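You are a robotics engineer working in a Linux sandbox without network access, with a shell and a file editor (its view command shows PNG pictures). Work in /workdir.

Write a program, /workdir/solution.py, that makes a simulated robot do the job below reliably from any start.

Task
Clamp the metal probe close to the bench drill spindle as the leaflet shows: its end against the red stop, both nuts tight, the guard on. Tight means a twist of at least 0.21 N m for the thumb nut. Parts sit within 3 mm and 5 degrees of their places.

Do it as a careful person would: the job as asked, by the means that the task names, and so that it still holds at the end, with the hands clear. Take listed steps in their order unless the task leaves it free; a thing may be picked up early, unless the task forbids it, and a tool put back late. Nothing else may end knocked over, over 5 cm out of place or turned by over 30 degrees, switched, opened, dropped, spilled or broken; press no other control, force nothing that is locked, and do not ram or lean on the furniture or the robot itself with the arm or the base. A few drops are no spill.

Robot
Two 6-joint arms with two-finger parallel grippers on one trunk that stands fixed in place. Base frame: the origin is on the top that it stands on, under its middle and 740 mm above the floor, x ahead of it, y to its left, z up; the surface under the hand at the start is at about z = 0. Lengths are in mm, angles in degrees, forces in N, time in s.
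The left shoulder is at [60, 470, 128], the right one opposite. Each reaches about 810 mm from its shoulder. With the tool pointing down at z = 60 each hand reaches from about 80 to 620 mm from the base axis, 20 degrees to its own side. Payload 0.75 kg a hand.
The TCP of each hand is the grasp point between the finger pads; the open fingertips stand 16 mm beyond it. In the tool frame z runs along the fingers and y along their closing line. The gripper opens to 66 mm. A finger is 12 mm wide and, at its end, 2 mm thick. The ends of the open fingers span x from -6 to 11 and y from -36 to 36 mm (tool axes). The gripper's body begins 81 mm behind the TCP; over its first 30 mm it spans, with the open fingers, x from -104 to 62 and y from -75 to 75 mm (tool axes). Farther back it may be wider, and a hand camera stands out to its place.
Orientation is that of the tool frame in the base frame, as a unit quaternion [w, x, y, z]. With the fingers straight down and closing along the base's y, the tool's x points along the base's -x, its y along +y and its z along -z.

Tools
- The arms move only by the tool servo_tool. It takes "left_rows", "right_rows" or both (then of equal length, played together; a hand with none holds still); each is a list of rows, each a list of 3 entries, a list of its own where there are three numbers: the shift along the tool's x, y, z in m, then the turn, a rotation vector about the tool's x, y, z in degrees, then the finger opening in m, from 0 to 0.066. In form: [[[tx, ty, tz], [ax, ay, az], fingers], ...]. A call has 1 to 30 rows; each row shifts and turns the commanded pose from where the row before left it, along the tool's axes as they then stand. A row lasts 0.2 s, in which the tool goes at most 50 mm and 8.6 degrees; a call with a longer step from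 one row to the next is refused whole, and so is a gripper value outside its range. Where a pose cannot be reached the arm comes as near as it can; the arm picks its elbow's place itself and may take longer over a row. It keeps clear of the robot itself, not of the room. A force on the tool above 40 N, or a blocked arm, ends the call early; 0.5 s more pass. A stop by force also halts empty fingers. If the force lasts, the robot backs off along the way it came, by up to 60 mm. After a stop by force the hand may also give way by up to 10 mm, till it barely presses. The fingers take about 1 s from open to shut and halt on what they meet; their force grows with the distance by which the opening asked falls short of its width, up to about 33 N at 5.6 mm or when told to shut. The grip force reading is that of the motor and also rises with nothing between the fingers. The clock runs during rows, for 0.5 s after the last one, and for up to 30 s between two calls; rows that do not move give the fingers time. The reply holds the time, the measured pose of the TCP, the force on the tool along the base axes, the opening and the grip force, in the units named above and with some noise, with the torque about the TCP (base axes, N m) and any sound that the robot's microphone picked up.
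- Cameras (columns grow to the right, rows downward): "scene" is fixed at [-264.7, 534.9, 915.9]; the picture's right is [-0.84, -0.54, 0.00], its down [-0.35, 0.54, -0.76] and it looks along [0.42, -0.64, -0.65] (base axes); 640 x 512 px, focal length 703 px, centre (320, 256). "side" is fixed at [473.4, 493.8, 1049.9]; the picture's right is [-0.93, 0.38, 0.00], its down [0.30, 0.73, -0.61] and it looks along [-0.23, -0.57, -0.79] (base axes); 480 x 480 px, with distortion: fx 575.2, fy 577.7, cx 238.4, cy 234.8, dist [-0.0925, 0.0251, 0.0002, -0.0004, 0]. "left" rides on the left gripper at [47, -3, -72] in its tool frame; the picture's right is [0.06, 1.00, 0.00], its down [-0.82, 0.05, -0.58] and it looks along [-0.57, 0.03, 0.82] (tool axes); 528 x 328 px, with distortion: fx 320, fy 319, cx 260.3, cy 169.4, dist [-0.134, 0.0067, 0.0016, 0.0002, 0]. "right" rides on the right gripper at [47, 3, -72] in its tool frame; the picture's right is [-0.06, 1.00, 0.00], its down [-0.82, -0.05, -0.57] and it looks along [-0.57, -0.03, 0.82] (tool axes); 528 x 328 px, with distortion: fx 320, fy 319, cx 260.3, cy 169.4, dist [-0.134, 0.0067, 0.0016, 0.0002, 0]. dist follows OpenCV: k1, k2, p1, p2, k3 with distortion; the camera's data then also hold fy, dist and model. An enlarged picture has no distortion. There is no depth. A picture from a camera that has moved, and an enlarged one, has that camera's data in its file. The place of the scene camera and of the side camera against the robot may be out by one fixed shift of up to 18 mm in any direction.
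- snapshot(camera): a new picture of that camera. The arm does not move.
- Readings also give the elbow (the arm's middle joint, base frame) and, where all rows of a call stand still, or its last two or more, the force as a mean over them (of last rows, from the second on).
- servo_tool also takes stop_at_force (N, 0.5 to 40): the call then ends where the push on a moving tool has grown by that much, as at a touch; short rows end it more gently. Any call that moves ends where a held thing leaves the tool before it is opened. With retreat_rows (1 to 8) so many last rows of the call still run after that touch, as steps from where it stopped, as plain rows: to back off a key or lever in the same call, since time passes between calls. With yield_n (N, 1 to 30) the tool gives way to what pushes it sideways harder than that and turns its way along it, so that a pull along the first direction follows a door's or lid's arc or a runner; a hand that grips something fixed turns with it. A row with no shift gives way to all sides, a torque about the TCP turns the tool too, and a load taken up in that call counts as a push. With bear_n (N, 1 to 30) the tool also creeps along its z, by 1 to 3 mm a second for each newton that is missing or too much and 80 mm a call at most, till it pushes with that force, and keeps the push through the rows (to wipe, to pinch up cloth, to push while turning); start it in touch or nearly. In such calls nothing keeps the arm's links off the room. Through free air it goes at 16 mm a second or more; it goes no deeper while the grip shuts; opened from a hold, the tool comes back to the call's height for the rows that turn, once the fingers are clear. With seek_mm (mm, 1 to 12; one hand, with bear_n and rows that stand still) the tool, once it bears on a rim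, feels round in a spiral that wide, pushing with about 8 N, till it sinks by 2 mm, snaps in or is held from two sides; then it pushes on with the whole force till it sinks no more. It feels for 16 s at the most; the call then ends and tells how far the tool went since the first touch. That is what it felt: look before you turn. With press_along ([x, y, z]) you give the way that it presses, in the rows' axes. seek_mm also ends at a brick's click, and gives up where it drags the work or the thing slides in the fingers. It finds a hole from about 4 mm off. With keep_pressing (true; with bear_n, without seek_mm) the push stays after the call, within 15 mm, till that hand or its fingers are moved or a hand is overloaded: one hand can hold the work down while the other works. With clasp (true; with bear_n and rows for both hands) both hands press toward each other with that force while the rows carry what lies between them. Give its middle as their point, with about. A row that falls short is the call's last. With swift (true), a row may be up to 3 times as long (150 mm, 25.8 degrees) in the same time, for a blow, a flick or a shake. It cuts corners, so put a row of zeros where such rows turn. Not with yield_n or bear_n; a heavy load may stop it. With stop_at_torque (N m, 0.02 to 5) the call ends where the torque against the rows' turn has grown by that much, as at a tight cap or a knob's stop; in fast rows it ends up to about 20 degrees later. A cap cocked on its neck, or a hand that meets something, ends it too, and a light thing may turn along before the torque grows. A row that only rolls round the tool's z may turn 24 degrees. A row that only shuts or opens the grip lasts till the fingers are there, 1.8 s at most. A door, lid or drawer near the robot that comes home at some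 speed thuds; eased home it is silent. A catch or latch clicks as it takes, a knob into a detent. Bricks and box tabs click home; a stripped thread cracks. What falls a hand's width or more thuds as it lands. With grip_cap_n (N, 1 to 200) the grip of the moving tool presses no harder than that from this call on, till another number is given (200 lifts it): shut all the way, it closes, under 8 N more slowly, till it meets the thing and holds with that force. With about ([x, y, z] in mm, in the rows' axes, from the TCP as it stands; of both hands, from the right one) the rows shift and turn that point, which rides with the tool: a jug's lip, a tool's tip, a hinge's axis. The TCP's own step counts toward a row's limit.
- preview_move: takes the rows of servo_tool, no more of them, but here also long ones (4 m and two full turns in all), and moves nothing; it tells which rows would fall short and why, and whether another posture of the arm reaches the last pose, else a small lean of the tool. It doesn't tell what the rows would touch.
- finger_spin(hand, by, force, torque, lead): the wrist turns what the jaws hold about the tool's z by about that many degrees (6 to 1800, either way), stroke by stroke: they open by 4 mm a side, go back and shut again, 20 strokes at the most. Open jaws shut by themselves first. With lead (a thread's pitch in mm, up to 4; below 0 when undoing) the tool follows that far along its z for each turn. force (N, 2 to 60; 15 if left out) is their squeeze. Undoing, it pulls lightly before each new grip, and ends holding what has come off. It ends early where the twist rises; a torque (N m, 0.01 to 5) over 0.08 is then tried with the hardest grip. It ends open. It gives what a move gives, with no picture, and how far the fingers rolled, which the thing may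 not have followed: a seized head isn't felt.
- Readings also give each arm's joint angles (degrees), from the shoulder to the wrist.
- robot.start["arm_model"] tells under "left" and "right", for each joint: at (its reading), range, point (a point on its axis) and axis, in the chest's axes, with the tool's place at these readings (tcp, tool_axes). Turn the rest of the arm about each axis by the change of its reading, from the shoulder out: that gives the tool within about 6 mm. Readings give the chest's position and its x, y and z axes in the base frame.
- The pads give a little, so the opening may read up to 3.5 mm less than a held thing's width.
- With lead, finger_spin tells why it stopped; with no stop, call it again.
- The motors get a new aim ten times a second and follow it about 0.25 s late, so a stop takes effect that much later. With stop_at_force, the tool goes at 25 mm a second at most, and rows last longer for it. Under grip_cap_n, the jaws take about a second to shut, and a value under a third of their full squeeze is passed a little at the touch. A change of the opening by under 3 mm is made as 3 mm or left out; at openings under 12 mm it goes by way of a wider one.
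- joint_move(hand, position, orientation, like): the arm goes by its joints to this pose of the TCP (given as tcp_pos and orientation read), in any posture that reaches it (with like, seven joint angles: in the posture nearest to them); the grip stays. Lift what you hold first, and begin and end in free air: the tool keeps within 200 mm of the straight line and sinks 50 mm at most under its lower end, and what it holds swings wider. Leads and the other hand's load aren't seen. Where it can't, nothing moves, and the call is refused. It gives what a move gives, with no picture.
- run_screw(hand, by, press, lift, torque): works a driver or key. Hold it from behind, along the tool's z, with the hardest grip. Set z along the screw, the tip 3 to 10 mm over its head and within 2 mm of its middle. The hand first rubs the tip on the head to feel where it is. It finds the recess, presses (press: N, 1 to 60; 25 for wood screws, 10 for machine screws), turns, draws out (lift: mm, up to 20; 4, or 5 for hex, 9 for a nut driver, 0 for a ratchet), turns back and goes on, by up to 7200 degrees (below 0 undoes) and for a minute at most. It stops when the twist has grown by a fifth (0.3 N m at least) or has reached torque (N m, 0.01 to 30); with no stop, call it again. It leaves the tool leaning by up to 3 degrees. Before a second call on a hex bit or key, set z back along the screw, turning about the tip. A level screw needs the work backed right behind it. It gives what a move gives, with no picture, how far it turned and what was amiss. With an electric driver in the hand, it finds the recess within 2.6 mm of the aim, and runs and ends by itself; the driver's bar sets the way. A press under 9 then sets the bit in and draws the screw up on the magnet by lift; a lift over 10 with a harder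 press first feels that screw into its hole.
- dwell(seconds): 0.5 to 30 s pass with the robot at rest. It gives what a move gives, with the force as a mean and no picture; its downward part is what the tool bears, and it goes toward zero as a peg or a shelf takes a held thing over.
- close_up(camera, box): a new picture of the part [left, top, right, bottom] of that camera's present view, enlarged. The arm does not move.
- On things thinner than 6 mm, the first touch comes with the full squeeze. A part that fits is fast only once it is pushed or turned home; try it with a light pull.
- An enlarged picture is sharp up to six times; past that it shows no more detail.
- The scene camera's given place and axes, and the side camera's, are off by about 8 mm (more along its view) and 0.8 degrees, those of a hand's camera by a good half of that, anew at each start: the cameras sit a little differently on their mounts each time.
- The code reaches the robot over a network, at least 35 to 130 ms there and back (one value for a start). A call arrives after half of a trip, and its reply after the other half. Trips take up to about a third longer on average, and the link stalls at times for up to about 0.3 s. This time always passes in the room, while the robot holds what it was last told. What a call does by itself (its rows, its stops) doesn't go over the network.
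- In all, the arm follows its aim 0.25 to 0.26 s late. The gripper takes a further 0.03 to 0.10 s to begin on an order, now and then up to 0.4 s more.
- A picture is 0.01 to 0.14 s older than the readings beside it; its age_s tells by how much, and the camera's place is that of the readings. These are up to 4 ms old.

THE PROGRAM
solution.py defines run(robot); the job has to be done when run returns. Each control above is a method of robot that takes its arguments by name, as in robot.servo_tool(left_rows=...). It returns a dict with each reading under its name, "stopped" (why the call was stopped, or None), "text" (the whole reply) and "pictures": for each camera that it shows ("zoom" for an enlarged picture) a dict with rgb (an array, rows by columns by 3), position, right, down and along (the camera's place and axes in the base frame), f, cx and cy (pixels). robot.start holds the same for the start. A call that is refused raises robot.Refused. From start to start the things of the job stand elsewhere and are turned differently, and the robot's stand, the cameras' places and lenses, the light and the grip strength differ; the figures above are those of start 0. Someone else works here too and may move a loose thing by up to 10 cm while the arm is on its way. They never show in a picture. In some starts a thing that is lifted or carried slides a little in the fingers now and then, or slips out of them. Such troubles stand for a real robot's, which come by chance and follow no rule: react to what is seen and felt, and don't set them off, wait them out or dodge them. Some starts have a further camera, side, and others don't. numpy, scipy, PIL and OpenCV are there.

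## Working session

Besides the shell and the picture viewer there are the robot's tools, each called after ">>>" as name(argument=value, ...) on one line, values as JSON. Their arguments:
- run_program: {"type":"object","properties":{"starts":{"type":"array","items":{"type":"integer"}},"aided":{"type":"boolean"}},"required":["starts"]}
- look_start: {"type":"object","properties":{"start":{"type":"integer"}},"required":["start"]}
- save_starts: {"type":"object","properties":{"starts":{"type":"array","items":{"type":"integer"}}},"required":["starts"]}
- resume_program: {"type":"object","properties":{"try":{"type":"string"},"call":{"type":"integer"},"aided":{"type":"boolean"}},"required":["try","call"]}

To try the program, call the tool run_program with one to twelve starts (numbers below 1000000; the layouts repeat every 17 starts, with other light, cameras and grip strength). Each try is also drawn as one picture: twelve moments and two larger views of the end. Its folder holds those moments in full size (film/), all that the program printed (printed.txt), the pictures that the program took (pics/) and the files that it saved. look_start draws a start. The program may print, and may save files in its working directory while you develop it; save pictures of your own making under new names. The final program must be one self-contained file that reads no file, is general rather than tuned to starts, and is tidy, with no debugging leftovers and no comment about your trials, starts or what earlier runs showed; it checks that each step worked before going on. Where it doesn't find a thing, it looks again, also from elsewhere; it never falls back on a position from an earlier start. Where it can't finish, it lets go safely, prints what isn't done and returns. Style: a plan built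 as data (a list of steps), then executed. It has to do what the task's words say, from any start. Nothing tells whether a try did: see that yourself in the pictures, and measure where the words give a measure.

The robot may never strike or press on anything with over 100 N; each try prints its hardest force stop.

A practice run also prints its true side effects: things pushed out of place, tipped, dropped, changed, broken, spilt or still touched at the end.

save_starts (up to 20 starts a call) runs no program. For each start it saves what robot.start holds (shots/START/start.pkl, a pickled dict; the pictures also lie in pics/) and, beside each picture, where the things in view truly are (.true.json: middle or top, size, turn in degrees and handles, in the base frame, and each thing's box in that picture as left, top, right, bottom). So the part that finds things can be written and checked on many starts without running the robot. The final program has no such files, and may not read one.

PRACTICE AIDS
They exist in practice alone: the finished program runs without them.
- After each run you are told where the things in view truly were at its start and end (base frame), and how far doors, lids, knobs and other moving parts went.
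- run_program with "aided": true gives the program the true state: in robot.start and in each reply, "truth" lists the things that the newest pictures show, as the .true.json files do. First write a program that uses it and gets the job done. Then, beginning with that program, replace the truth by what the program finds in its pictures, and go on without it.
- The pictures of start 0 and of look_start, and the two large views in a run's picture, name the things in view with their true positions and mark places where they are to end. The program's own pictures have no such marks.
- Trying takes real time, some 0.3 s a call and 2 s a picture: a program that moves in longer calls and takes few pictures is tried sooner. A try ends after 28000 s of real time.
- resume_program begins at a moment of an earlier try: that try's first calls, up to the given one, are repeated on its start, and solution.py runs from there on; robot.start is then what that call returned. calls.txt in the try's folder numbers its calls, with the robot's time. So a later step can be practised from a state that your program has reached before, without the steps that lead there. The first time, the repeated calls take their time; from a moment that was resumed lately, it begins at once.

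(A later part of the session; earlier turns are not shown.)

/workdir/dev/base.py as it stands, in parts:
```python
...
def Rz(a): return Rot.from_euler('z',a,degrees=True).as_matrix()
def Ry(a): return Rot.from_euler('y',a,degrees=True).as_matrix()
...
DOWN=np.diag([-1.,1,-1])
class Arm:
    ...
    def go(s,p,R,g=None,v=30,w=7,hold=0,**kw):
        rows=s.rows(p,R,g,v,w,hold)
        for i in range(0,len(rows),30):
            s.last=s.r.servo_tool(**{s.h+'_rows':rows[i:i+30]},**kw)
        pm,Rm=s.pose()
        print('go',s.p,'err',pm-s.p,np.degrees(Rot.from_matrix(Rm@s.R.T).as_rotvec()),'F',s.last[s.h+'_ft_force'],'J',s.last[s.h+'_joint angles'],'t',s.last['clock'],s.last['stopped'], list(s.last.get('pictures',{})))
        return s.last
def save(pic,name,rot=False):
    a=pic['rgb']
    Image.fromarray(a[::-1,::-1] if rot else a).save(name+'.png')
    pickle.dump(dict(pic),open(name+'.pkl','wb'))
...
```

View /workdir/pics/m.png

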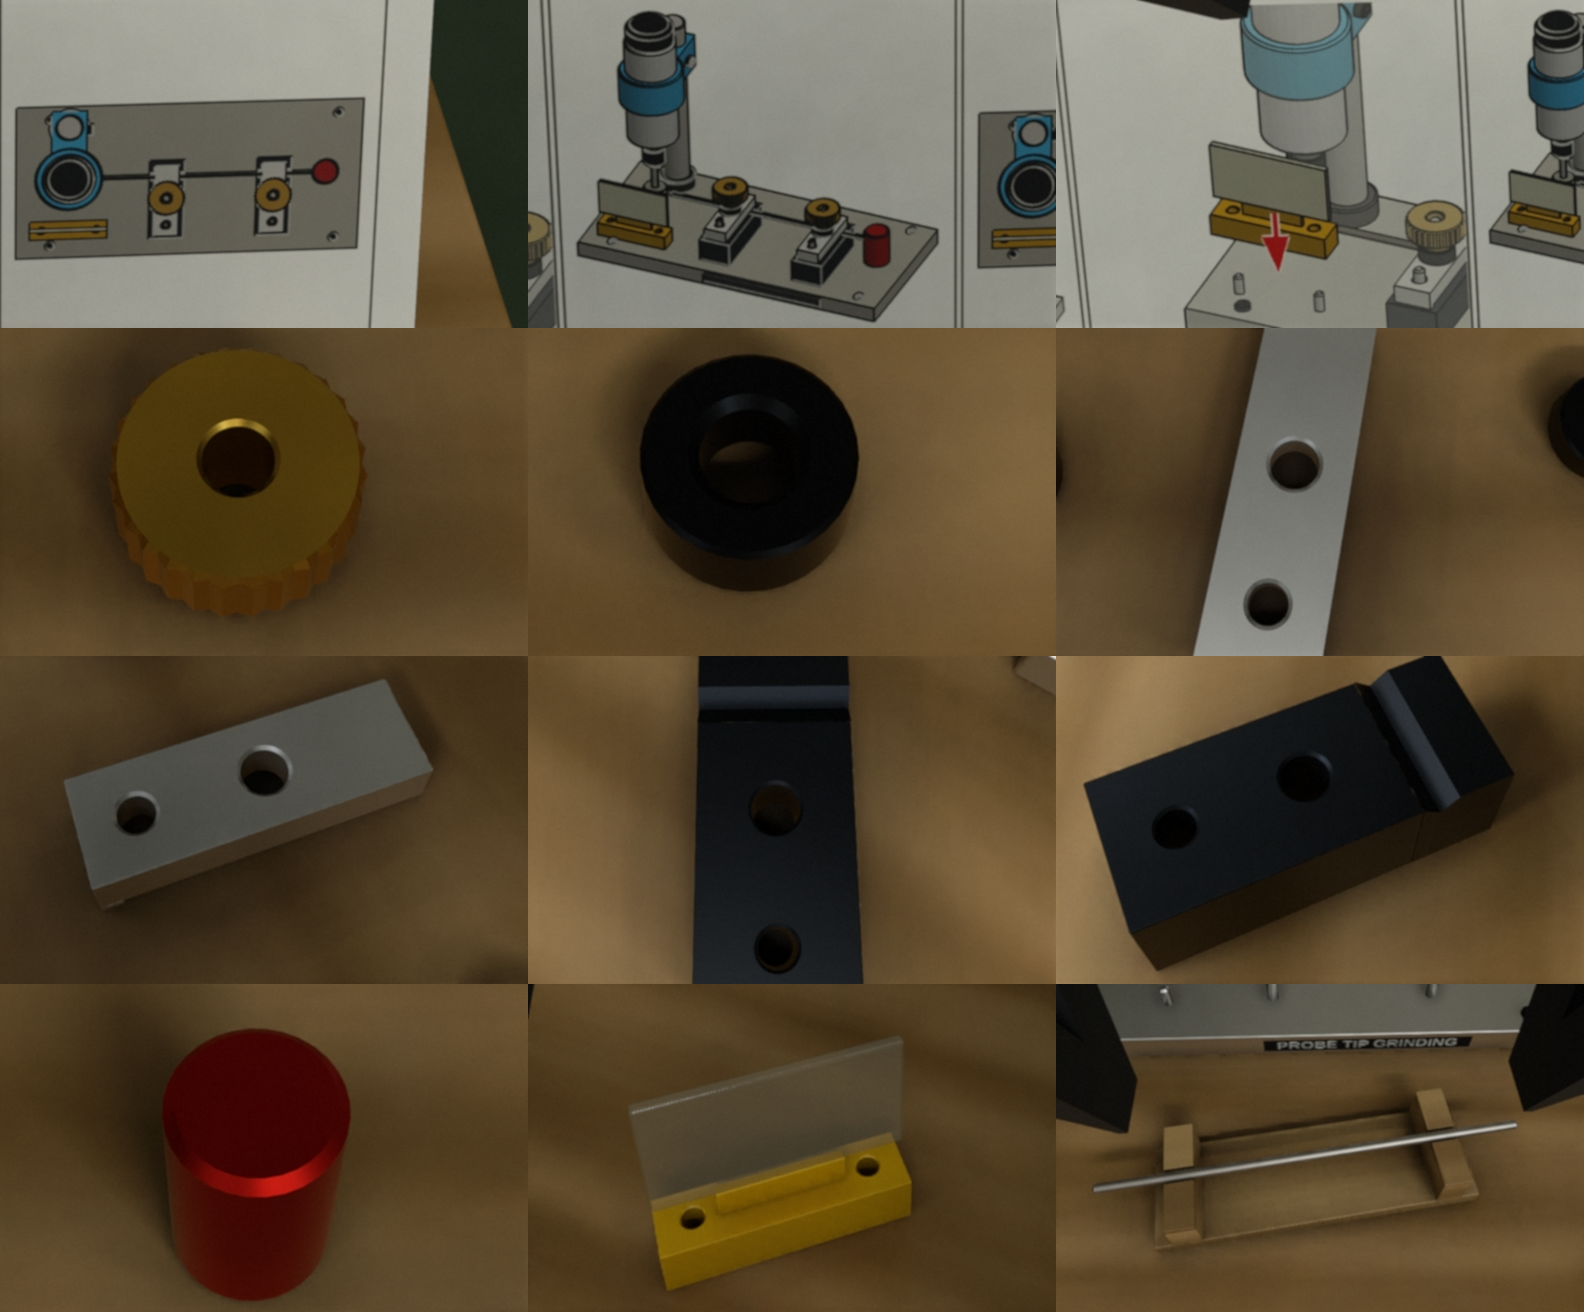

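View /workdir/pics/m2.png

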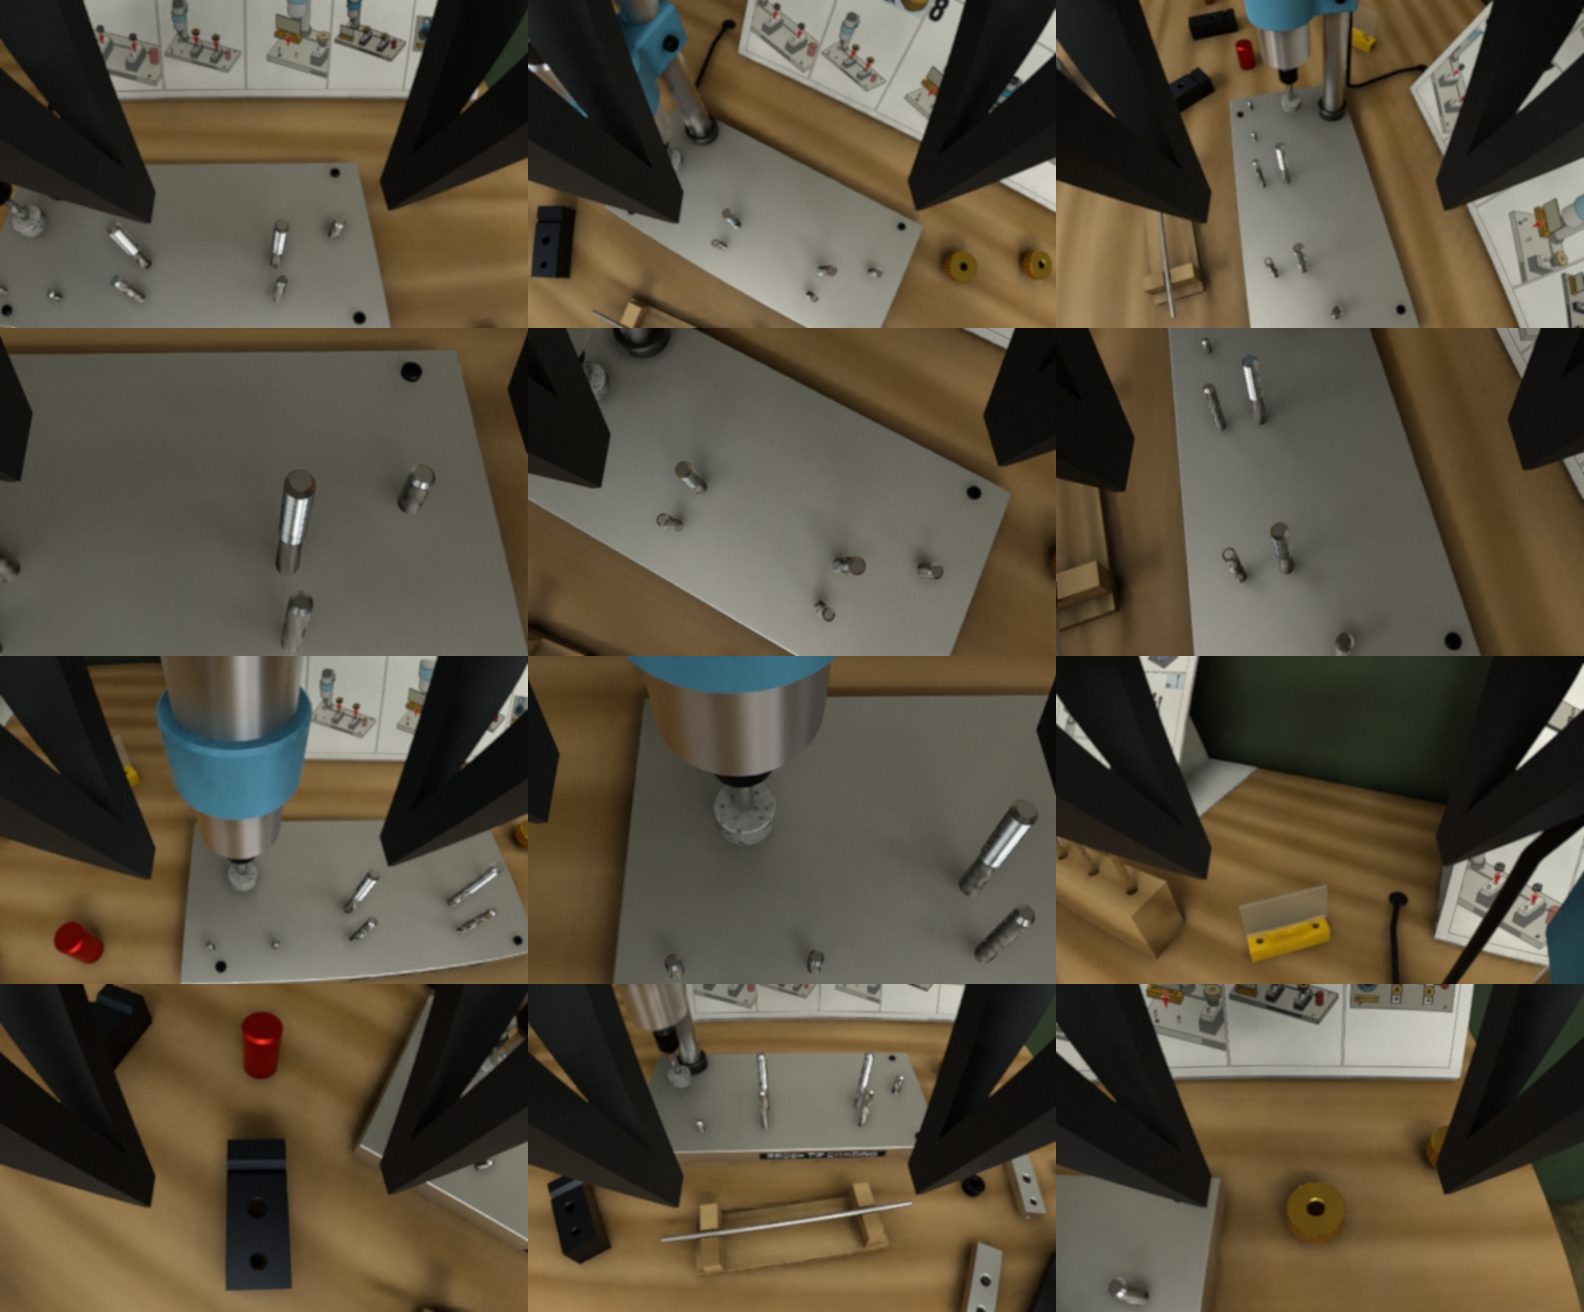

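View /workdir/runs/004_start0/film.png

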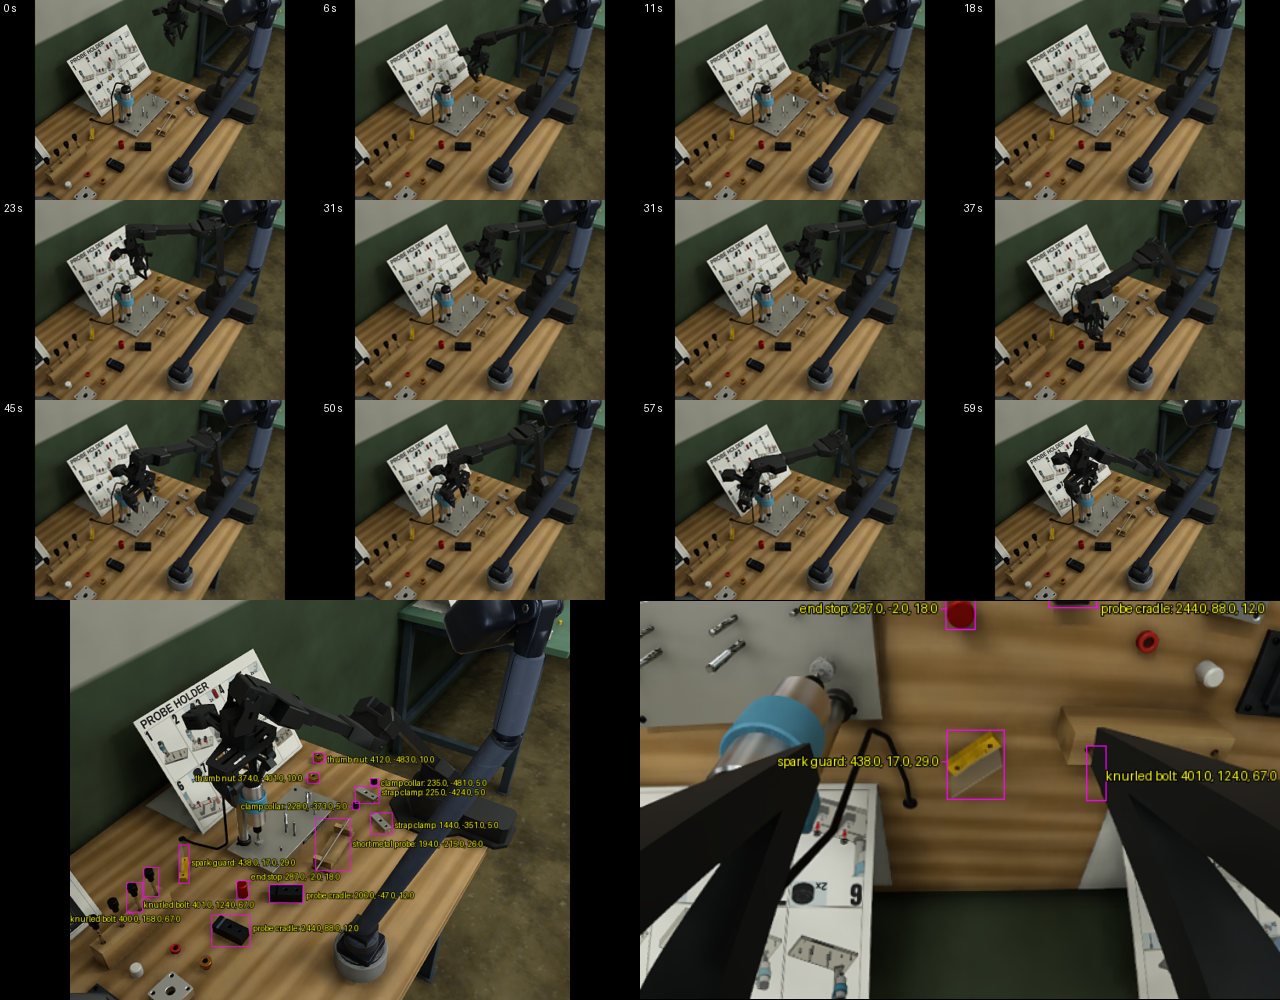

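```bash
cd /workdir; cat > dev/m1.py <<'E'
import numpy as np, json
np.set_printoptions(precision=1, suppress=True, linewidth=200)
c=json.load(open('runs/002_start0/pics/008_zoom.json')); print(c)
C=np.array(c['position']);R=np.array([c['right'],c['down'],c['along']])
def ray(u,v): return R.T@np.array([(u-c['cx'])/c['f'],(v-c['cy'])/c['f'],1])
def at(u,v,z): d=ray(u,v); return C+d*(z-C[2])/d[2]
def h(u,v,P):
    d=ray(u,v); t=(P[:2]-C[:2])@d[:2]/(d[:2]@d[:2]); return C+d*t
b=at(245,466,0); t=h(244,449,b); print(b,t); T=12
cs=[at(*p,T) for p in [(338,111),(499,178),(244,449),(68,360)]]
for i in range(4): print(cs[i],np.linalg.norm(cs[i]-cs[i-1]))
o=np.mean(cs,0); ey=cs[2]+cs[3]-cs[0]-cs[1]; ey/=np.linalg.norm(ey); ex=np.cross(ey,[0,0,1]); M=np.array([ex,ey,[0,0,1]]); print(o,ex)
L=lambda P:M@(P-o)
for p in [(331,128),(468,187),(255,410)]: print('screw',L(at(*p,T)))
for n,t,b in [('stud2',(376,140),(376,211)),('pin2',(405,173),(406,224)),('stop',(388,142),(389,164)),('stud1',(292,217),(296,291)),('pin1',(325,253),(328,305)),('g1',(275,350),(276,363)),('g2',(229,397),(230,410)),('col',(102,90),(134,326))]:
    B=at(*b,T); print(n,L(B),L(h(*t,B)))
for z in (20,25,30): print('stone',L(at(189,324,T+z)))
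for z in (160,170,180,190): print('cap',L(at(161,74,T+z)))
E
python3 dev/m1.py
```

```text
{'position': [-264.7, 534.9, 915.9], 'right': [-0.8388, -0.5444, 0.0], 'down': [-0.3523, 0.5427, -0.7625], 'along': [0.4151, -0.6396, -0.647], 'f': 2118.3, 'cx': 425.4, 'cy': 168.7, 'age_s': 0.092}
[266.2 -93.2   0. ] [266.1 -93.3  14.4]
[ 398.3 -377.2   12. ] 282.3682063127713
[ 269.6 -377.    12. ] 128.68004472424076
[267.5 -95.   12. ] 282.0689214148945
[398.  -94.8  12. ] 130.50383850883108
[ 333.3 -236.    12. ] [ 1.  0. -0.]
screw [  57.9 -123.8   -0. ]
screw [ -52.  -122.1   -0. ]
screw [-52.6 113.4  -0. ]
stud2 [-14.6 -69.9  -0. ] [-15.4 -70.4  59.3]
pin2 [-37.8 -69.9  -0. ] [-37.4 -69.6  42.9]
stop [   4.2 -113.6   -0. ] [   4.6 -113.3   18.9]
stud1 [-14.5  18.8  -0. ] [-14.6  18.8  61.1]
pin1 [-38.2  18.4  -0. ] [-37.8  18.7  43.3]
g1 [-40.5  75.9  -0. ] [-40.4  75.9  11. ]
g2 [-40.3 121.3  -0. ] [-40.4 121.2  10.9]
col [50.3 97.  -0. ] [ 51.3  98.  182.2]
stone [ 9.6 93.  20. ]
stone [ 6.2 96.9 25. ]
stone [  2.8 100.7  30. ]
cap [ 52.2  47.4 160. ]
cap [ 43.5  57.2 170. ]
cap [ 34.8  67.  180. ]
cap [ 26.1  76.7 190. ]
```

```bash
cd /workdir; cat > dev/e3.py <<'E'
def shot(robot,a,name,boxes=()):
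    r=robot.snapshot(camera='right'); pics=[dict(r['pictures']['right'])]
    for b in boxes:
        pics.append(dict(robot.close_up(camera='right',box=b)['pictures']['zoom']))
    pickle.dump(dict(pics=pics,read={k:v for k,v in a.last.items() if k not in('pictures','text')},cmd=(a.p,a.R)),open(name+'.pkl','wb'))
def run(robot):
    a=Arm(robot)
    def over(P,d,R,zmin):
        P=np.array(P,float)
        cam=np.array([47,3,-72.]); al=np.array([-.57,-.03,.82]); dn=np.array([-.82,-.05,-.57])
        p=P-R@(cam+al*d-dn*d*.25); p[2]=max(p[2],zmin)
        a.go(p,R,hold=2)
    quad=[[60,0,280,136],[250,0,470,136],[150,90,380,232]]
    k=0
    for P,d,R,zmin in [([335,-250,15],330,DOWN,240),([335,-250,15],330,Rz(40)@Ry(10)@DOWN,240),([335,-250,15],330,Rz(90)@DOWN,240),([335,-250,15],330,Rz(90)@Ry(15)@DOWN,240),
        ([335,-280,15],220,Rz(90)@DOWN,130),([335,-300,15],220,Rz(45)@DOWN,130),([335,-300,15],200,DOWN,130),([335,-300,15],220,Ry(-25)@DOWN,110),([335,-230,25],250,Ry(-35)@DOWN,110),([335,-150,45],300,Ry(-35)@DOWN,130),([335,-170,15],280,Ry(-10)@DOWN,130)]:
        over(P,d,R,zmin); shot(robot,a,f'v{k:02d}',quad); k+=1
    a.go([230,-300,200],DOWN)
    for g in (66,40,28,16,4,0):
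        a.go(a.p,a.R,g,hold=6); shot(robot,a,f'g{g:02d}',[[130,80,400,248]])
E
cat dev/base.py dev/e3.py > solution.py
```

```text
(no output)
```

>>> run_program(starts=[0])

```text
start 0: the program ran to its end; ended at 42 s after 74 calls; force stops 0; side effects: none; picture: runs/005_start0/film.png
truly, at the start (base frame, mm): probe cradle middle [244.0, 88.0, 12.0], turned -85.0 degrees; strap clamp middle [144.0, -351.0, 5.0], turned -117.0 degrees; clamp collar middle [228.0, -373.0, 5.0], turned 74.0 degrees; probe cradle middle [206.0, -47.0, 12.0], turned -58.0 degrees; strap clamp middle [225.0, -424.0, 5.0], turned -101.0 degrees; clamp collar middle [235.0, -481.0, 5.0], turned 109.0 degrees; end stop middle [287.0, -2.0, 18.0], turned 83.0 degrees; spark guard middle [438.0, 17.0, 29.0], turned -50.0 degrees; short metal probe middle [194.0, -215.0, 26.0], turned -83.0 degrees; thumb nut middle [374.0, -401.0, 10.0], turned 70.0 degrees; thumb nut middle [412.0, -483.0, 10.0], turned 56.0 degrees; cylinder barrel middle [430.0, 485.0, 35.0], turned -90.0 degrees; rear head middle [237.0, 479.0, 12.0], turned -85.0 degrees; return spring middle [245.0, 560.0, 20.0], turned -90.0 degrees; knurled bolt middle [401.0, 257.0, 67.0], turned 90.0 degrees; piston middle [420.0, 565.0, 56.0], turned -90.0 degrees
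truly, at the end (base frame, mm): probe cradle middle [244.0, 88.0, 12.0], turned -85.0 degrees; strap clamp middle [144.0, -351.0, 5.0], turned -117.0 degrees; clamp collar middle [228.0, -373.0, 5.0], turned 74.0 degrees; probe cradle middle [206.0, -47.0, 12.0], turned -58.0 degrees; strap clamp middle [225.0, -424.0, 5.0], turned -101.0 degrees; clamp collar middle [235.0, -481.0, 5.0], turned 109.0 degrees; end stop middle [287.0, -2.0, 18.0], turned 83.0 degrees; spark guard middle [438.0, 17.0, 29.0], turned -50.0 degrees; short metal probe middle [194.0, -215.0, 26.0], turned -83.0 degrees; thumb nut middle [374.0, -401.0, 10.0], turned 70.0 degrees; thumb nut middle [412.0, -483.0, 10.0], turned 56.0 degrees; small probe rest middle [194.0, -215.0, 14.0], turned -83.0 degrees; cylinder barrel middle [430.0, 485.0, 35.0], turned -90.0 degrees; rear head middle [237.0, 479.0, 12.0], turned -85.0 degrees; return spring middle [245.0, 560.0, 20.0], turned -90.0 degrees; knurled bolt middle [401.0, 257.0, 67.0], turned 90.0 degrees
err [-1.48 -0.65 -0.35] [-0.46  0.21  0.05] F [-3.8, -2.8, -2.2] J [39.3, -0.1, 0.0, 82.9, -0.3, 107.6, -0.8] t 4.7 None []
go [ 332.22 -323.45  260.62] err [ 1.88  0.65 -3.32] [-0.73  0.73 -0.16] F [6.5, 4.0, 4.5] J [28.4, -8.3, 0.0, 93.8, -0.3, 95.5, -61.5] t 7.6 None []
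go [ 332.23 -257.37  271.27] err [-2.33 -2.23 -1.47] [-0.36 -0.1  -0.15] F [-6.6, -7.2, -6.5] J [44.3, 3.8, 0.0, 78.7, -11.5, 107.9, -48.1] t 9.5 None []
go [ 334.15 -313.3   154.75] err [ 1.75  1.1  -3.05] [-0.57  0.41  0.16] F [8.1, 4.4, 1.0] J [30.0, -5.4, 0.0, 110.9, -0.4, 75.1, -60.2] t 11.8 None []
go [ 310.85 -322.95  154.75] err [ 2.65 -0.05 -1.85] [-0.64  0.35  0.13] F [6.8, 3.8, -0.8] J [30.4, -10.0, 0.0, 115.7, -0.4, 75.0, -14.7] t 14.5 None []
go [ 309.  -299.5  135.5] err [ 1.5 -1.7  1.9] [ 0.   -0.46 -0.11] F [0.6, -0.3, 3.4] J [34.1, -8.1, 0.0, 116.8, -0.2, 71.0, 34.2] t 17.2 None []
go [ 245.76 -299.15  127.58] err [ 2.54 -0.75  0.22] [-0.71  0.04 -0.51] F [4.8, 5.7, 0.8] J [58.9, -25.4, 0.0, 138.0, -25.8, 57.5, 71.4] t 19.3 None []
go [ 202.03 -228.62  137.75] err [ 1.07 -4.18 -1.75] [-0.62 -0.17  0.05] F [0.1, -5.8, -2.7] J [83.3, -16.6, 0.0, 132.9, -39.0, 65.3, 100.3] t 21.3 None []
go [ 159.48 -147.75  186.7 ] err [ 4.02 -4.35 -3.5 ] [-0.62 -0.53  0.05] F [1.6, -8.3, -2.9] J [92.3, -5.2, 0.0, 111.9, -36.3, 78.1, 101.2] t 23.4 None []
go [ 246.34 -168.1   199.91] err [-0.04 -1.7  -3.11] [-0.56 -0.21 -0.16] F [-2.8, -7.1, -4.9] J [63.5, -3.6, 0.0, 100.9, -9.5, 78.9, 65.1] t 25.5 None []
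go [ 230. -300.  200.] err [ 1.3  1.2 -1. ] [-0.46 -0.11  0.11] F [4.5, 5.4, 1.8] J [45.3, -21.6, 0.0, 117.4, -0.3, 84.6, 45.2] t 27.4 None []
go [ 230. -300.  200.] err [ 0.8  1.  -1.3] [-0.46  0.11  0.11] F [4.3, 5.5, 1.7] J [45.2, -21.7, 0.0, 117.5, -0.3, 84.6, 45.1] t 29.4 None []
go [ 230. -300.  200.] err [ 0.4  0.3 -1.2] [-0.46  0.    0.11] F [6.1, 4.1, 1.8] J [45.3, -21.9, 0.0, 117.6, -0.4, 84.6, 45.2] t 31.9 None []
go [ 230. -300.  200.] err [-0.7 -0.1 -1.3] [-0.34  0.    0.23] F [4.5, 5.1, 2.9] J [45.3, -22.1, 0.0, 117.8, -0.2, 84.6, 45.1] t 34.3 None []
go [ 230. -300.  200.] err [-0.6 -0.6 -1.5] [-0.46  0.    0.23] F [4.2, 3.6, 1.6] J [45.3, -22.1, 0.0, 117.9, -0.3, 84.6, 45.1] t 36.6 None []
go [ 230. -300.  200.] err [-0.8 -0.5 -1.5] [-0.34  0.11  0.34] F [1.4, 2.9, 0.8] J [45.2, -22.1, 0.0, 117.9, -0.2, 84.6, 44.9] t 39.0 None []
go [ 230. -300.  200.] err [-0.6 -0.8 -1.6] [-0.46  0.   -0.23] F [1.9, 2.8, -0.3] J [45.2, -22.1, 0.0, 117.9, -0.3, 84.6, 45.4] t 41.3 None []
```

```bash
cd /workdir; cat > dev/show.py <<'E'
import sys, pickle, numpy as np
from PIL import Image
out=sys.argv[1]; nc=int(sys.argv[2]); ims=[]
for f in sys.argv[3:]:
    f,k=f.split(':'); ims.append(pickle.load(open(f,'rb'))['pics'][int(k)]['rgb'][::-1,::-1])
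h,w=ims[0].shape[:2]
while len(ims)%nc: ims.append(ims[0]*0)
Image.fromarray(np.vstack([np.hstack(ims[i:i+nc]) for i in range(0,len(ims),nc)])).save(out)
E
cd runs/005_start0; python3 ../../dev/show.py ../../pics/m.png 3 v02.pkl:0 v04.pkl:0 v07.pkl:0 v08.pkl:0 v09.pkl:0 v10.pkl:0 v07.pkl:1 v08.pkl:2 v09.pkl:2  g28.pkl:0 g16.pkl:0 g00.pkl:0
```

```text
(no output)
```

View /workdir/pics/m.png

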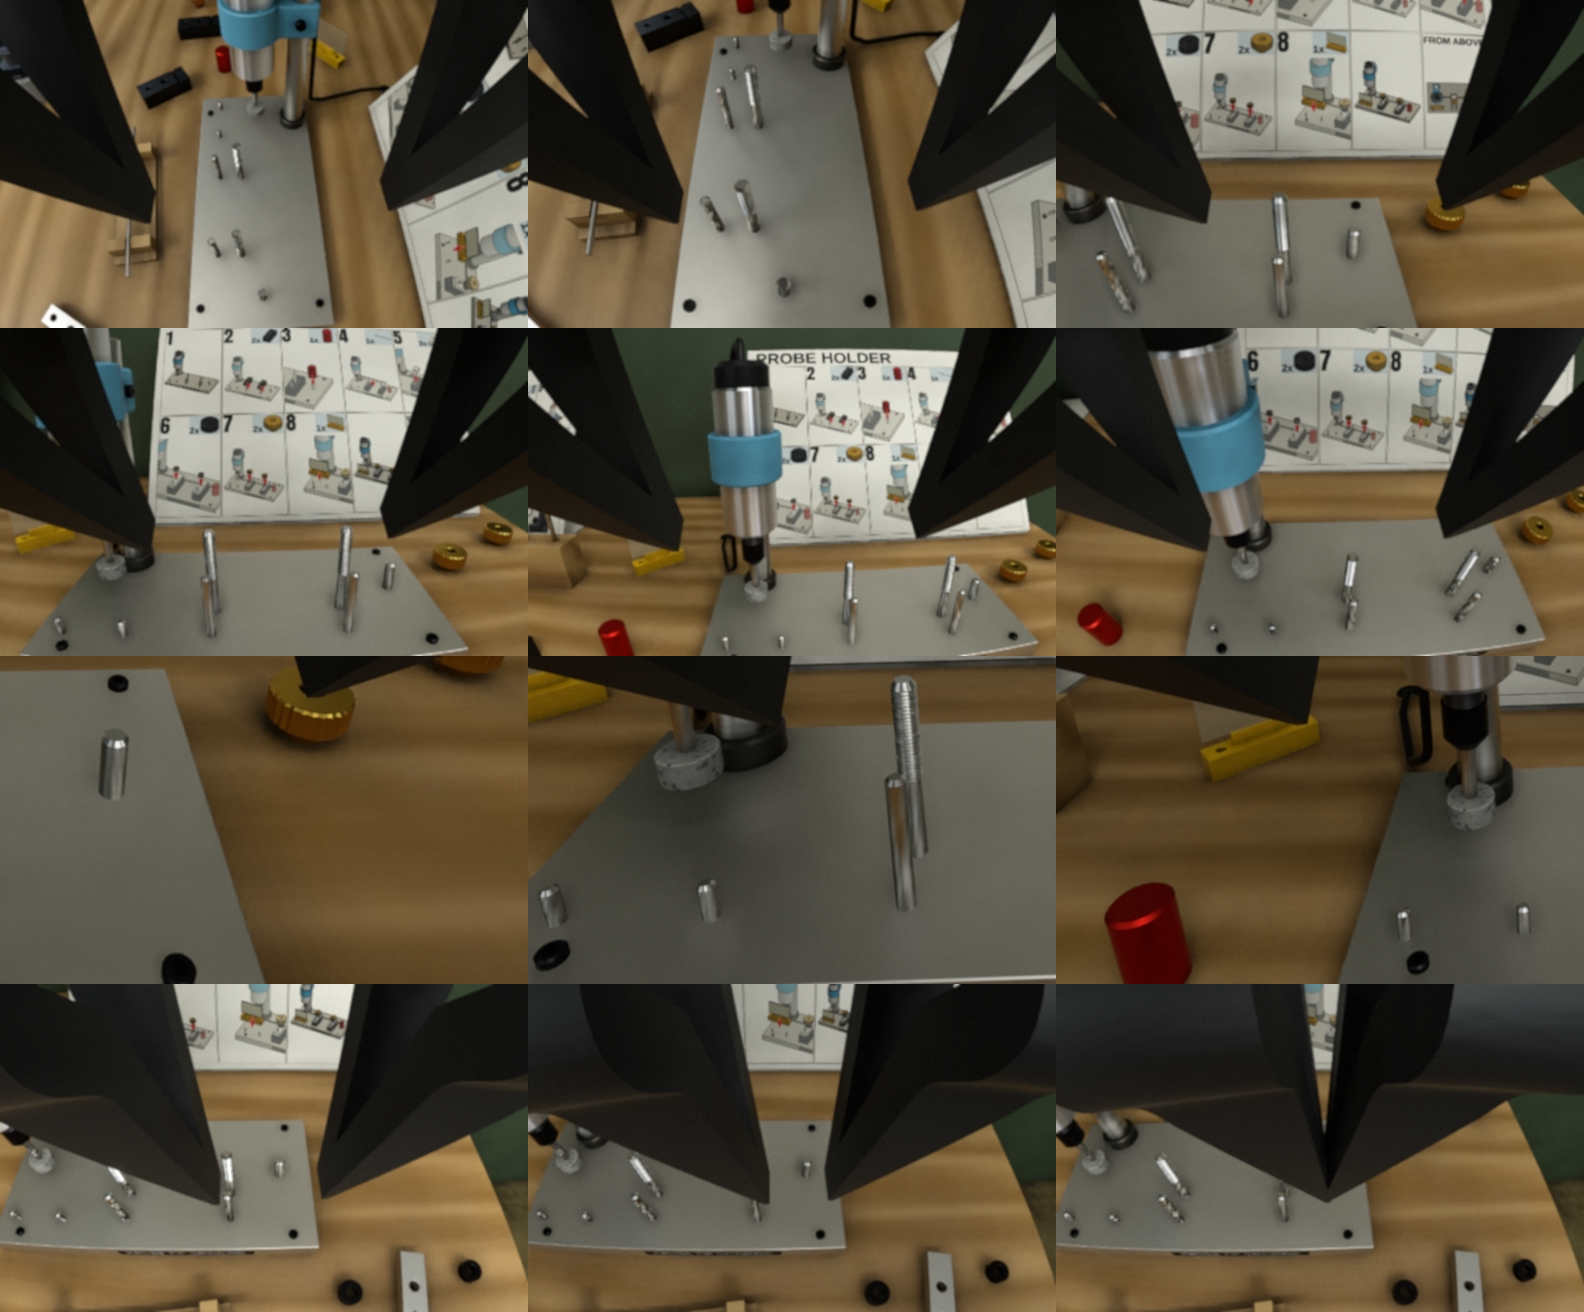

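```bash
cd /workdir; mkdir -p src; cat > src/10_geom.py <<'E'
import itertools

import cv2
import numpy as np
from scipy import ndimage
from scipy.optimize import least_squares
from scipy.spatial import ConvexHull
from scipy.spatial.transform import Rotation

# --------------------------------------------------------------------------- geometry
# Lengths are in mm, angles in degrees, poses are 4 x 4 matrices.

EX, EY, EZ = np.eye(3)


def unit(v):
    v = np.asarray(v, float)
    return v / np.maximum(np.linalg.norm(v, axis=-1, keepdims=True), 1e-12)


def shift(x=0.0, y=0.0, z=0.0):
    pose = np.eye(4)
    pose[:3, 3] = x, y, z
    return pose


def turn(x=0.0, y=0.0, z=0.0):
    """The pose that turns by this rotation vector."""
    pose = np.eye(4)
    pose[:3, :3] = cv2.Rodrigues(np.radians([float(x), float(y), float(z)]))[0]
    return pose


def twist(v):
    """The pose of six numbers: a shift and a rotation vector."""
    return shift(*v[:3]) @ turn(*v[3:])


def untwist(pose):
    return np.r_[pose[:3, 3], Rotation.from_matrix(pose[:3, :3]).as_rotvec(degrees=True)]


def inv(pose):
    out = np.eye(4)
    out[:3, :3] = pose[:3, :3].T
    out[:3, 3] = -pose[:3, :3].T @ pose[:3, 3]
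    return out


def carry(pose, points):
    return np.asarray(points, float) @ pose[:3, :3].T + pose[:3, 3]


def frame(axes, origin):
    """The pose with these axes (columns), made exactly square."""
    u, _, vt = np.linalg.svd(np.asarray(axes, float))
    pose = shift(*origin)
    pose[:3, :3] = u @ vt
    return pose


def heading(pose):
    return float(np.degrees(np.arctan2(pose[1, 0] - pose[0, 1], pose[0, 0] + pose[1, 1])))


def angle_between(a, b):
    return float(np.degrees(np.arccos(np.clip(unit(a) @ unit(b), -1, 1))))


def tilt(pose):
    return angle_between(pose[:3, 2], EZ)


def wrap(angle, period=360.0):
    return (angle + period / 2) % period - period / 2


def align(a, b):
    """The smallest turn that takes the direction a to the direction b."""
    return turn(*unit(np.cross(a, b)) * angle_between(a, b))


def between(a, b, share):
    """The pose so far along the straight way from a to b."""
    return a @ twist(untwist(inv(a) @ b) * share)


E
cat > src/20_shape.py <<'E'
# --------------------------------------------------------------------------- shapes


def hull(points):
    """A convex body as the planes that bound it."""
    return np.unique(np.round(ConvexHull(np.asarray(points, float)).equations, 5), axis=0)


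def corners(low, high):
    return np.array(list(itertools.product(*zip(low, high))), float)


def ring(count):
    a = (np.arange(count) + 0.5) * 2 * np.pi / count
    return np.c_[np.cos(a), np.sin(a), np.zeros(count)]


def moved(bodies, pose):
    back = inv(pose)
    return [planes @ back for planes in bodies]


def hidden(points, eye, bodies, margin=-0.4):
    """Which points lie behind one of the bodies, grown by margin, as seen from the eye."""
    out = np.zeros(len(points), bool)
    for planes in bodies:
        start = planes[:, :3] @ eye + planes[:, 3] - margin
        slope = (points - eye) @ planes[:, :3].T
        slope[np.abs(slope) < 1e-9] = 1e-9
        cut = -start / slope
        enter = np.where(slope < 0, cut, 0.0).max(axis=1)
        leave = np.where(slope > 0, cut, 1.0).min(axis=1)
        out |= np.maximum(enter, 0.0) < np.minimum(leave, 1.0)
    return out


class Shape:
    """A rigid thing as a camera sees it: points along its edges, and the bodies that hide them.

    An edge counts where it is the thing's outline; a crease also where both its faces show.
    """

    def __init__(self, step=1.5):
        self.step = step
        self.edges = np.zeros((0, 14))
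        self.barrels = []
        self.bodies = []
        self.points = np.zeros((0, 3))

    def _add(self, points, along, face_a, face_b, crease, weight):
        n = len(points)
        columns = [np.broadcast_to(unit(v), (n, 3)) for v in (along, face_a, face_b)]
        rows = np.c_[(points, *columns, np.full(n, float(crease)), np.full(n, weight))]
        self.edges = np.vstack([self.edges, rows])

    def body(self, points):
        self.bodies.append(hull(points))
        self.points = np.vstack([self.points, points])
        return self

    def line(self, a, b, face_a, face_b, crease=True, weight=1.0, step=None):
        a, b = np.array(a, float), np.array(b, float)
        n = max(2, int(np.linalg.norm(b - a) / (step or self.step)))
        share = (np.arange(n)[:, None] + 1) / (n + 1)
        self._add(a + share * (b - a), b - a, face_a, face_b, crease, weight)
        return self

    def mark(self, centre, radius, up=1.0, weight=1.0):
        """The rim of a hole in a level face."""
        out = ring(max(16, int(9 * radius / self.step)))
        self._add(np.array(centre) + radius * out, np.cross(EZ, out), up * EZ, up * EZ, True, weight)
        return self

    def box(self, low, high, crease=True, weight=1.0, step=None):
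        ends = np.array([low, high], float)
        for k in range(3):
            i, j = (k + 1) % 3, (k + 2) % 3
            for side_i, side_j in itertools.product((0, 1), (0, 1)):
                a = np.zeros(3)
                a[i], a[j], a[k] = ends[side_i, i], ends[side_j, j], ends[0, k]
                b = a + np.eye(3)[k] * (ends[1, k] - ends[0, k])
                self.line(a, b, np.eye(3)[i] * (2 * side_i - 1), np.eye(3)[j] * (2 * side_j - 1),
                          crease, weight, step)
        return self.body(corners(low, high))

    def lathe(self, centre, profile, creases=(), weight=1.0):
        """A convex turned body; the profile holds (radius, height) from the bottom up."""
        centre = np.array([*centre, 0.0])
        path = np.array([(0, profile[0][1]), *profile, (0, profile[-1][1])], float)
        normals = unit(np.diff(path, axis=0)[:, ::-1] * [1, -1])
        for k, (radius, z) in enumerate(profile):
            out = ring(max(16, int(6.3 * radius / self.step)))
            faces = [n[0] * out + n[1] * EZ for n in normals[k:k + 2]]
            self._add(centre + radius * out + z * EZ, np.cross(EZ, out), *faces, k in creases, weight)
        for (r0, z0), (r1, z1) in zip(profile, profile[1:]):
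            if r0 == r1 and z1 - z0 > 2 * self.step:
                heights = np.arange(z0 + self.step, z1 - self.step / 2, self.step)
                self.barrels.append((centre, r0, heights, weight))
        return self.body(np.vstack([centre + r * ring(12) + z * EZ for r, z in profile]))

    def outline(self, eye):
        """Points, directions and weights of the edges that face an eye in the shape's frame."""
        sight = unit(eye - self.edges[:, :3])
        a = np.einsum('ij,ij->i', sight, self.edges[:, 6:9])
        b = np.einsum('ij,ij->i', sight, self.edges[:, 9:12])
        keep = ((a > 0) != (b > 0)) | ((np.minimum(a, b) > 0.1) & (self.edges[:, 12] > 0))
        parts = [self.edges[keep][:, [0, 1, 2, 3, 4, 5, 13]]]
        for centre, radius, heights, weight in self.barrels:
            way = (eye - centre) * [1, 1, 0]
            sine = radius / max(np.linalg.norm(way), 1e-9)
            if sine < 0.7:
                for side in (-1, 1):
                    out = sine * unit(way) + side * np.sqrt(1 - sine ** 2) * np.cross(EZ, unit(way))
                    points = centre + radius * out + heights[:, None] * EZ
                    parts.append(np.c_[points, np.tile([0, 0, 1, weight], (len(heights), 1))])
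        rows = np.vstack(parts)
        rows = rows[~hidden(rows[:, :3], eye, self.bodies)]
        return rows[:, :3], rows[:, 3:6], rows[:, 6]


E
cat > src/40_view.py <<'E'
# --------------------------------------------------------------------------- seeing


class View:
    """A picture with its lens, its camera's pose, and the bodies that stand in its way."""

    def __init__(self, picture, pose, blockers=()):
        self.picture = picture
        self.rgb = np.asarray(picture['rgb'], np.float32)
        self.smooth = cv2.GaussianBlur(self.rgb, (0, 0), 0.7)
        self.size = np.array(self.rgb.shape[1::-1])
        self.focal = np.array([picture['f'], picture.get('fy', picture['f'])], float)
        self.centre = np.array([picture['cx'], picture['cy']], float) - 0.5
        self.dist = np.array(picture.get('dist', np.zeros(5)), float)
        self.pose = pose
        self.blockers = list(blockers)

    @property
    def eye(self):
        return self.pose[:3, 3]

    def project(self, points):
        """The pixels of points; what lies far outside the picture stays outside."""
        local = (np.asarray(points, float) - self.eye) @ self.pose[:3, :3]
        depth = np.maximum(local[..., 2], 1e-3)
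        x, y = local[..., 0] / depth, local[..., 1] / depth
        r2 = np.minimum(x * x + y * y, 1.8)
        k1, k2, p1, p2, k3 = self.dist
        gain = 1 + r2 * (k1 + r2 * (k2 + r2 * k3))
        bent = np.stack([x * gain + 2 * p1 * x * y + p2 * (r2 + 2 * x * x),
                         y * gain + 2 * p2 * x * y + p1 * (r2 + 2 * y * y)], axis=-1)
        return np.clip(bent, -50, 50) * self.focal + self.centre

    def inside(self, pixels, margin=2.0):
        return np.all((pixels > margin) & (pixels < self.size - 1 - margin), axis=-1)

    def shows(self, points, blockers=()):
        points = np.asarray(points, float)
        return self.inside(self.project(points)) & ~hidden(points, self.eye, [*self.blockers, *blockers], 0.0)

    def sample(self, pixels):
        pixels = np.asarray(pixels, np.float32)
        grid = pixels.reshape(len(pixels), -1, 2)
        colours = cv2.remap(self.smooth, grid, None, cv2.INTER_CUBIC, borderMode=cv2.BORDER_REPLICATE)
        return colours.reshape(*pixels.shape[:-1], 3)


class Edges:
    """The edges that a view shows near those of a shape at a supposed pose."""

    STEP = 0.5
    CHOICES = 4

    def __init__(self, view, shape, pose, reach, blockers=()):
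        self.view = view
        points, along, weight = shape.outline(carry(inv(pose), view.eye))
        keep = view.shows(carry(pose, points), blockers)
        self.points, along, self.weight = points[keep], along[keep], weight[keep]
        if not keep.any():
            return
        placed = carry(pose, self.points)
        self.pixels = view.project(placed)
        self.scale = view.focal[0] / np.linalg.norm(placed - view.eye, axis=1)
        run = view.project(carry(pose, self.points + 0.05 * along)) - self.pixels
        self.weight = self.weight * np.clip(np.linalg.norm(run, axis=1) / (0.03 * self.scale), 0, 1)
        run = unit(run)
        self.normal = run[:, ::-1] * [1, -1]
        span = float(np.clip(reach * np.median(self.scale), 3.0, 70.0))
        offsets = np.arange(-span - 1, span + 1.01, self.STEP)
        rays = self.pixels[:, None] + offsets[None, :, None] * self.normal[:, None]
        profile = sum(view.sample(rays + k * run[:, None]) for k in (-1.5, 0, 1.5)) / 3
        slope = np.linalg.norm(ndimage.gaussian_filter1d(profile, 1.2, axis=1, order=1), axis=2) / self.STEP
        level = ndimage.gaussian_filter1d(profile.mean(axis=2), 8, axis=1)
        contrast = slope / (level + 40) * view.inside(rays, 0.5)
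        middle = slope[:, 1:-1]
        peaks = np.where((middle > slope[:, :-2]) & (middle >= slope[:, 2:]), contrast[:, 1:-1], 0.0)
        near = np.exp(-0.5 * (offsets[1:-1] / span) ** 2)
        best = np.argsort(-peaks * near, axis=1)[:, :self.CHOICES]
        rows = np.arange(len(best))[:, None]
        left, top, right = (slope[rows, best + k] for k in range(3))
        fine = 0.5 * (left - right) / np.minimum(left - 2 * top + right, -1e-6)
        self.offsets = offsets[best + 1] + self.STEP * np.clip(fine, -1, 1)
        strength = np.maximum(peaks[rows, best] - 0.008, 0.0)
        self.strength = strength / (strength + 0.04)

    def position(self, pose):
        """How far across its edge each point has gone at this pose, in pixels."""
        return np.einsum('ij,ij->i', self.view.project(carry(pose, self.points)) - self.pixels, self.normal)

    def match(self, pose, blur):
        """Each point's miss, in pixels, and the trust in it, with so many mm allowed."""
        miss = self.offsets - self.position(pose)[:, None]
        width = np.maximum(blur * self.scale, 0.7)[:, None]
        trust = self.strength * np.exp(-0.5 * (miss / width) ** 2)
        rows, best = np.arange(len(miss)), trust.argmax(axis=1)
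        return miss[rows, best], trust[rows, best] * self.weight


class Fit:
    """A fitted pose, how well the edges bear it out (0 to 1), and what they tell of it."""

    def __init__(self, pose, score=0.0, support=0.0, information=np.zeros((6, 6))):
        self.pose, self.score, self.support, self.information = pose, score, support, information


def fit_shape(shape, views, guess, doubt, reach=4.0, blockers=(), start=None):
    """Fit a shape to the edges in the views. Doubt is that of the guess, along and about its axes."""
    doubt = np.asarray(doubt, float)
    prior = np.diag(doubt ** -2.0) if doubt.ndim == 1 else np.linalg.inv(doubt)
    nudges = [twist(0.01 * v) for v in np.eye(6)]
    pose = guess if start is None else start
    reaches = [reach / 2 ** k for k in range(8) if k == 0 or reach / 2 ** k > 0.35]
    for span in [reach, *reaches]:
        found = [Edges(view, shape, pose, 2 * span, blockers) for view in views]
        found = [edges for edges in found if len(edges.points)]
        if not found:
            return Fit(pose)
        slopes = [np.stack([edges.position(pose @ n) / 0.01 for n in nudges], axis=1) for edges in found]
        for blur in (span, 0.8 * span, 0.6 * span, 0.5 * span):
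            information, pull = np.zeros((6, 6)), np.zeros(6)
            for edges, slope in zip(found, slopes):
                miss, trust = edges.match(pose, blur)
                trust = trust / (1.0 + (edges.scale * max(0.25, blur)) ** 2)
                information += slope.T @ (slope * trust[:, None])
                pull += slope.T @ (miss * trust)
            pose = pose @ twist(np.linalg.solve(information + prior, pull - prior @ untwist(inv(guess) @ pose)))
    support = sum(edges.match(pose, 0.3)[1].sum() for edges in found)
    return Fit(pose, support / max(sum(edges.weight.sum() for edges in found), 1e-9), support, information)


E
cat > dev/lib.py <<'E'
import glob,os,sys,pickle,json
_here=os.path.dirname(os.path.abspath(__file__))
for _f in sorted(glob.glob(_here+'/../src/[0-9]*.py')): exec(compile(open(_f).read(),_f,'exec'))
from PIL import Image
np.set_printoptions(precision=2, suppress=True, linewidth=200)
def campose(p): return frame(np.array([p['right'],p['down'],p['along']]).T,p['position'])
def toolpose(r,h='right'):
    q=r[h+'_orientation']; return frame(Rotation.from_quat([*q[1:],q[0]]).as_matrix(),r[h+'_tcp_pos'])
def overlay(view,items,k=2,rot=True,blockers=(),gain=1.0):
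    im=cv2.resize(np.clip(255*(view.rgb/255)**(1/gain),0,255).astype(np.uint8),None,fx=k,fy=k,interpolation=cv2.INTER_CUBIC)
    for shape,pose in items:
        e=Edges(view,shape,pose,1.0,blockers)
        if not len(e.points): continue
        m,t=e.match(pose,0.3)
        for p,tt,w in zip(e.pixels,t,e.weight):
            c=(0,255,0) if tt>0.3*w else (255,0,255)
            cv2.circle(im,tuple(int(round(x*16)) for x in ((p+.5)*k-.5)),12,c,-1,cv2.LINE_AA,4)
    return im[::-1,::-1] if rot else im
def mont(ims,nc,out='/workdir/pics/m.png'):
    ims=list(ims); h=max(i.shape[0] for i in ims); w=max(i.shape[1] for i in ims)
    M=np.zeros((h*((len(ims)+nc-1)//nc),w*nc,3),np.uint8)
    for k,i in enumerate(ims): M[k//nc*h:k//nc*h+i.shape[0],k%nc*w:k%nc*w+i.shape[1]]=i
    Image.fromarray(M).save(out)
E
cat > dev/t1.py <<'E'
exec(open('/workdir/dev/lib.py').read().replace('os.path.abspath(__file__)',"'/workdir/dev/lib.py'"))
for g in (66,40,28,16,4,0):
    d=pickle.load(open(f'/workdir/runs/005_start0/g{g:02d}.pkl','rb'))
    print(g,d['read']['right_gripper_width'],d['read']['right_finger_force'],untwist(inv(toolpose(d['read']))@campose(d['pics'][0])))
ims=[]
for g in (66,28,0):
    d=pickle.load(open(f'/workdir/runs/005_start0/g{g:02d}.pkl','rb'))
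    for p in d['pics']:
        ims.append(np.uint8(255*(p['rgb']/255)**.55))
mont(ims,2)
E
python3 dev/t1.py
```

```text
66 66.0 0.0 [ 47.84   2.42 -71.43 -26.86 -28.67  90.13]
40 39.9 0.0 [ 47.89   2.42 -71.52 -26.8  -28.71  90.15]
28 28.1 0.0 [ 47.89   2.66 -71.62 -26.75 -28.61  90.21]
16 15.8 0.0 [ 47.99   2.72 -71.62 -26.82 -28.66  90.22]
4 4.0 0.0 [ 47.93   2.66 -71.62 -26.83 -28.67  90.24]
0 0.0 25.5 [ 47.61   2.44 -71.32 -26.84 -28.6   90.16]
```

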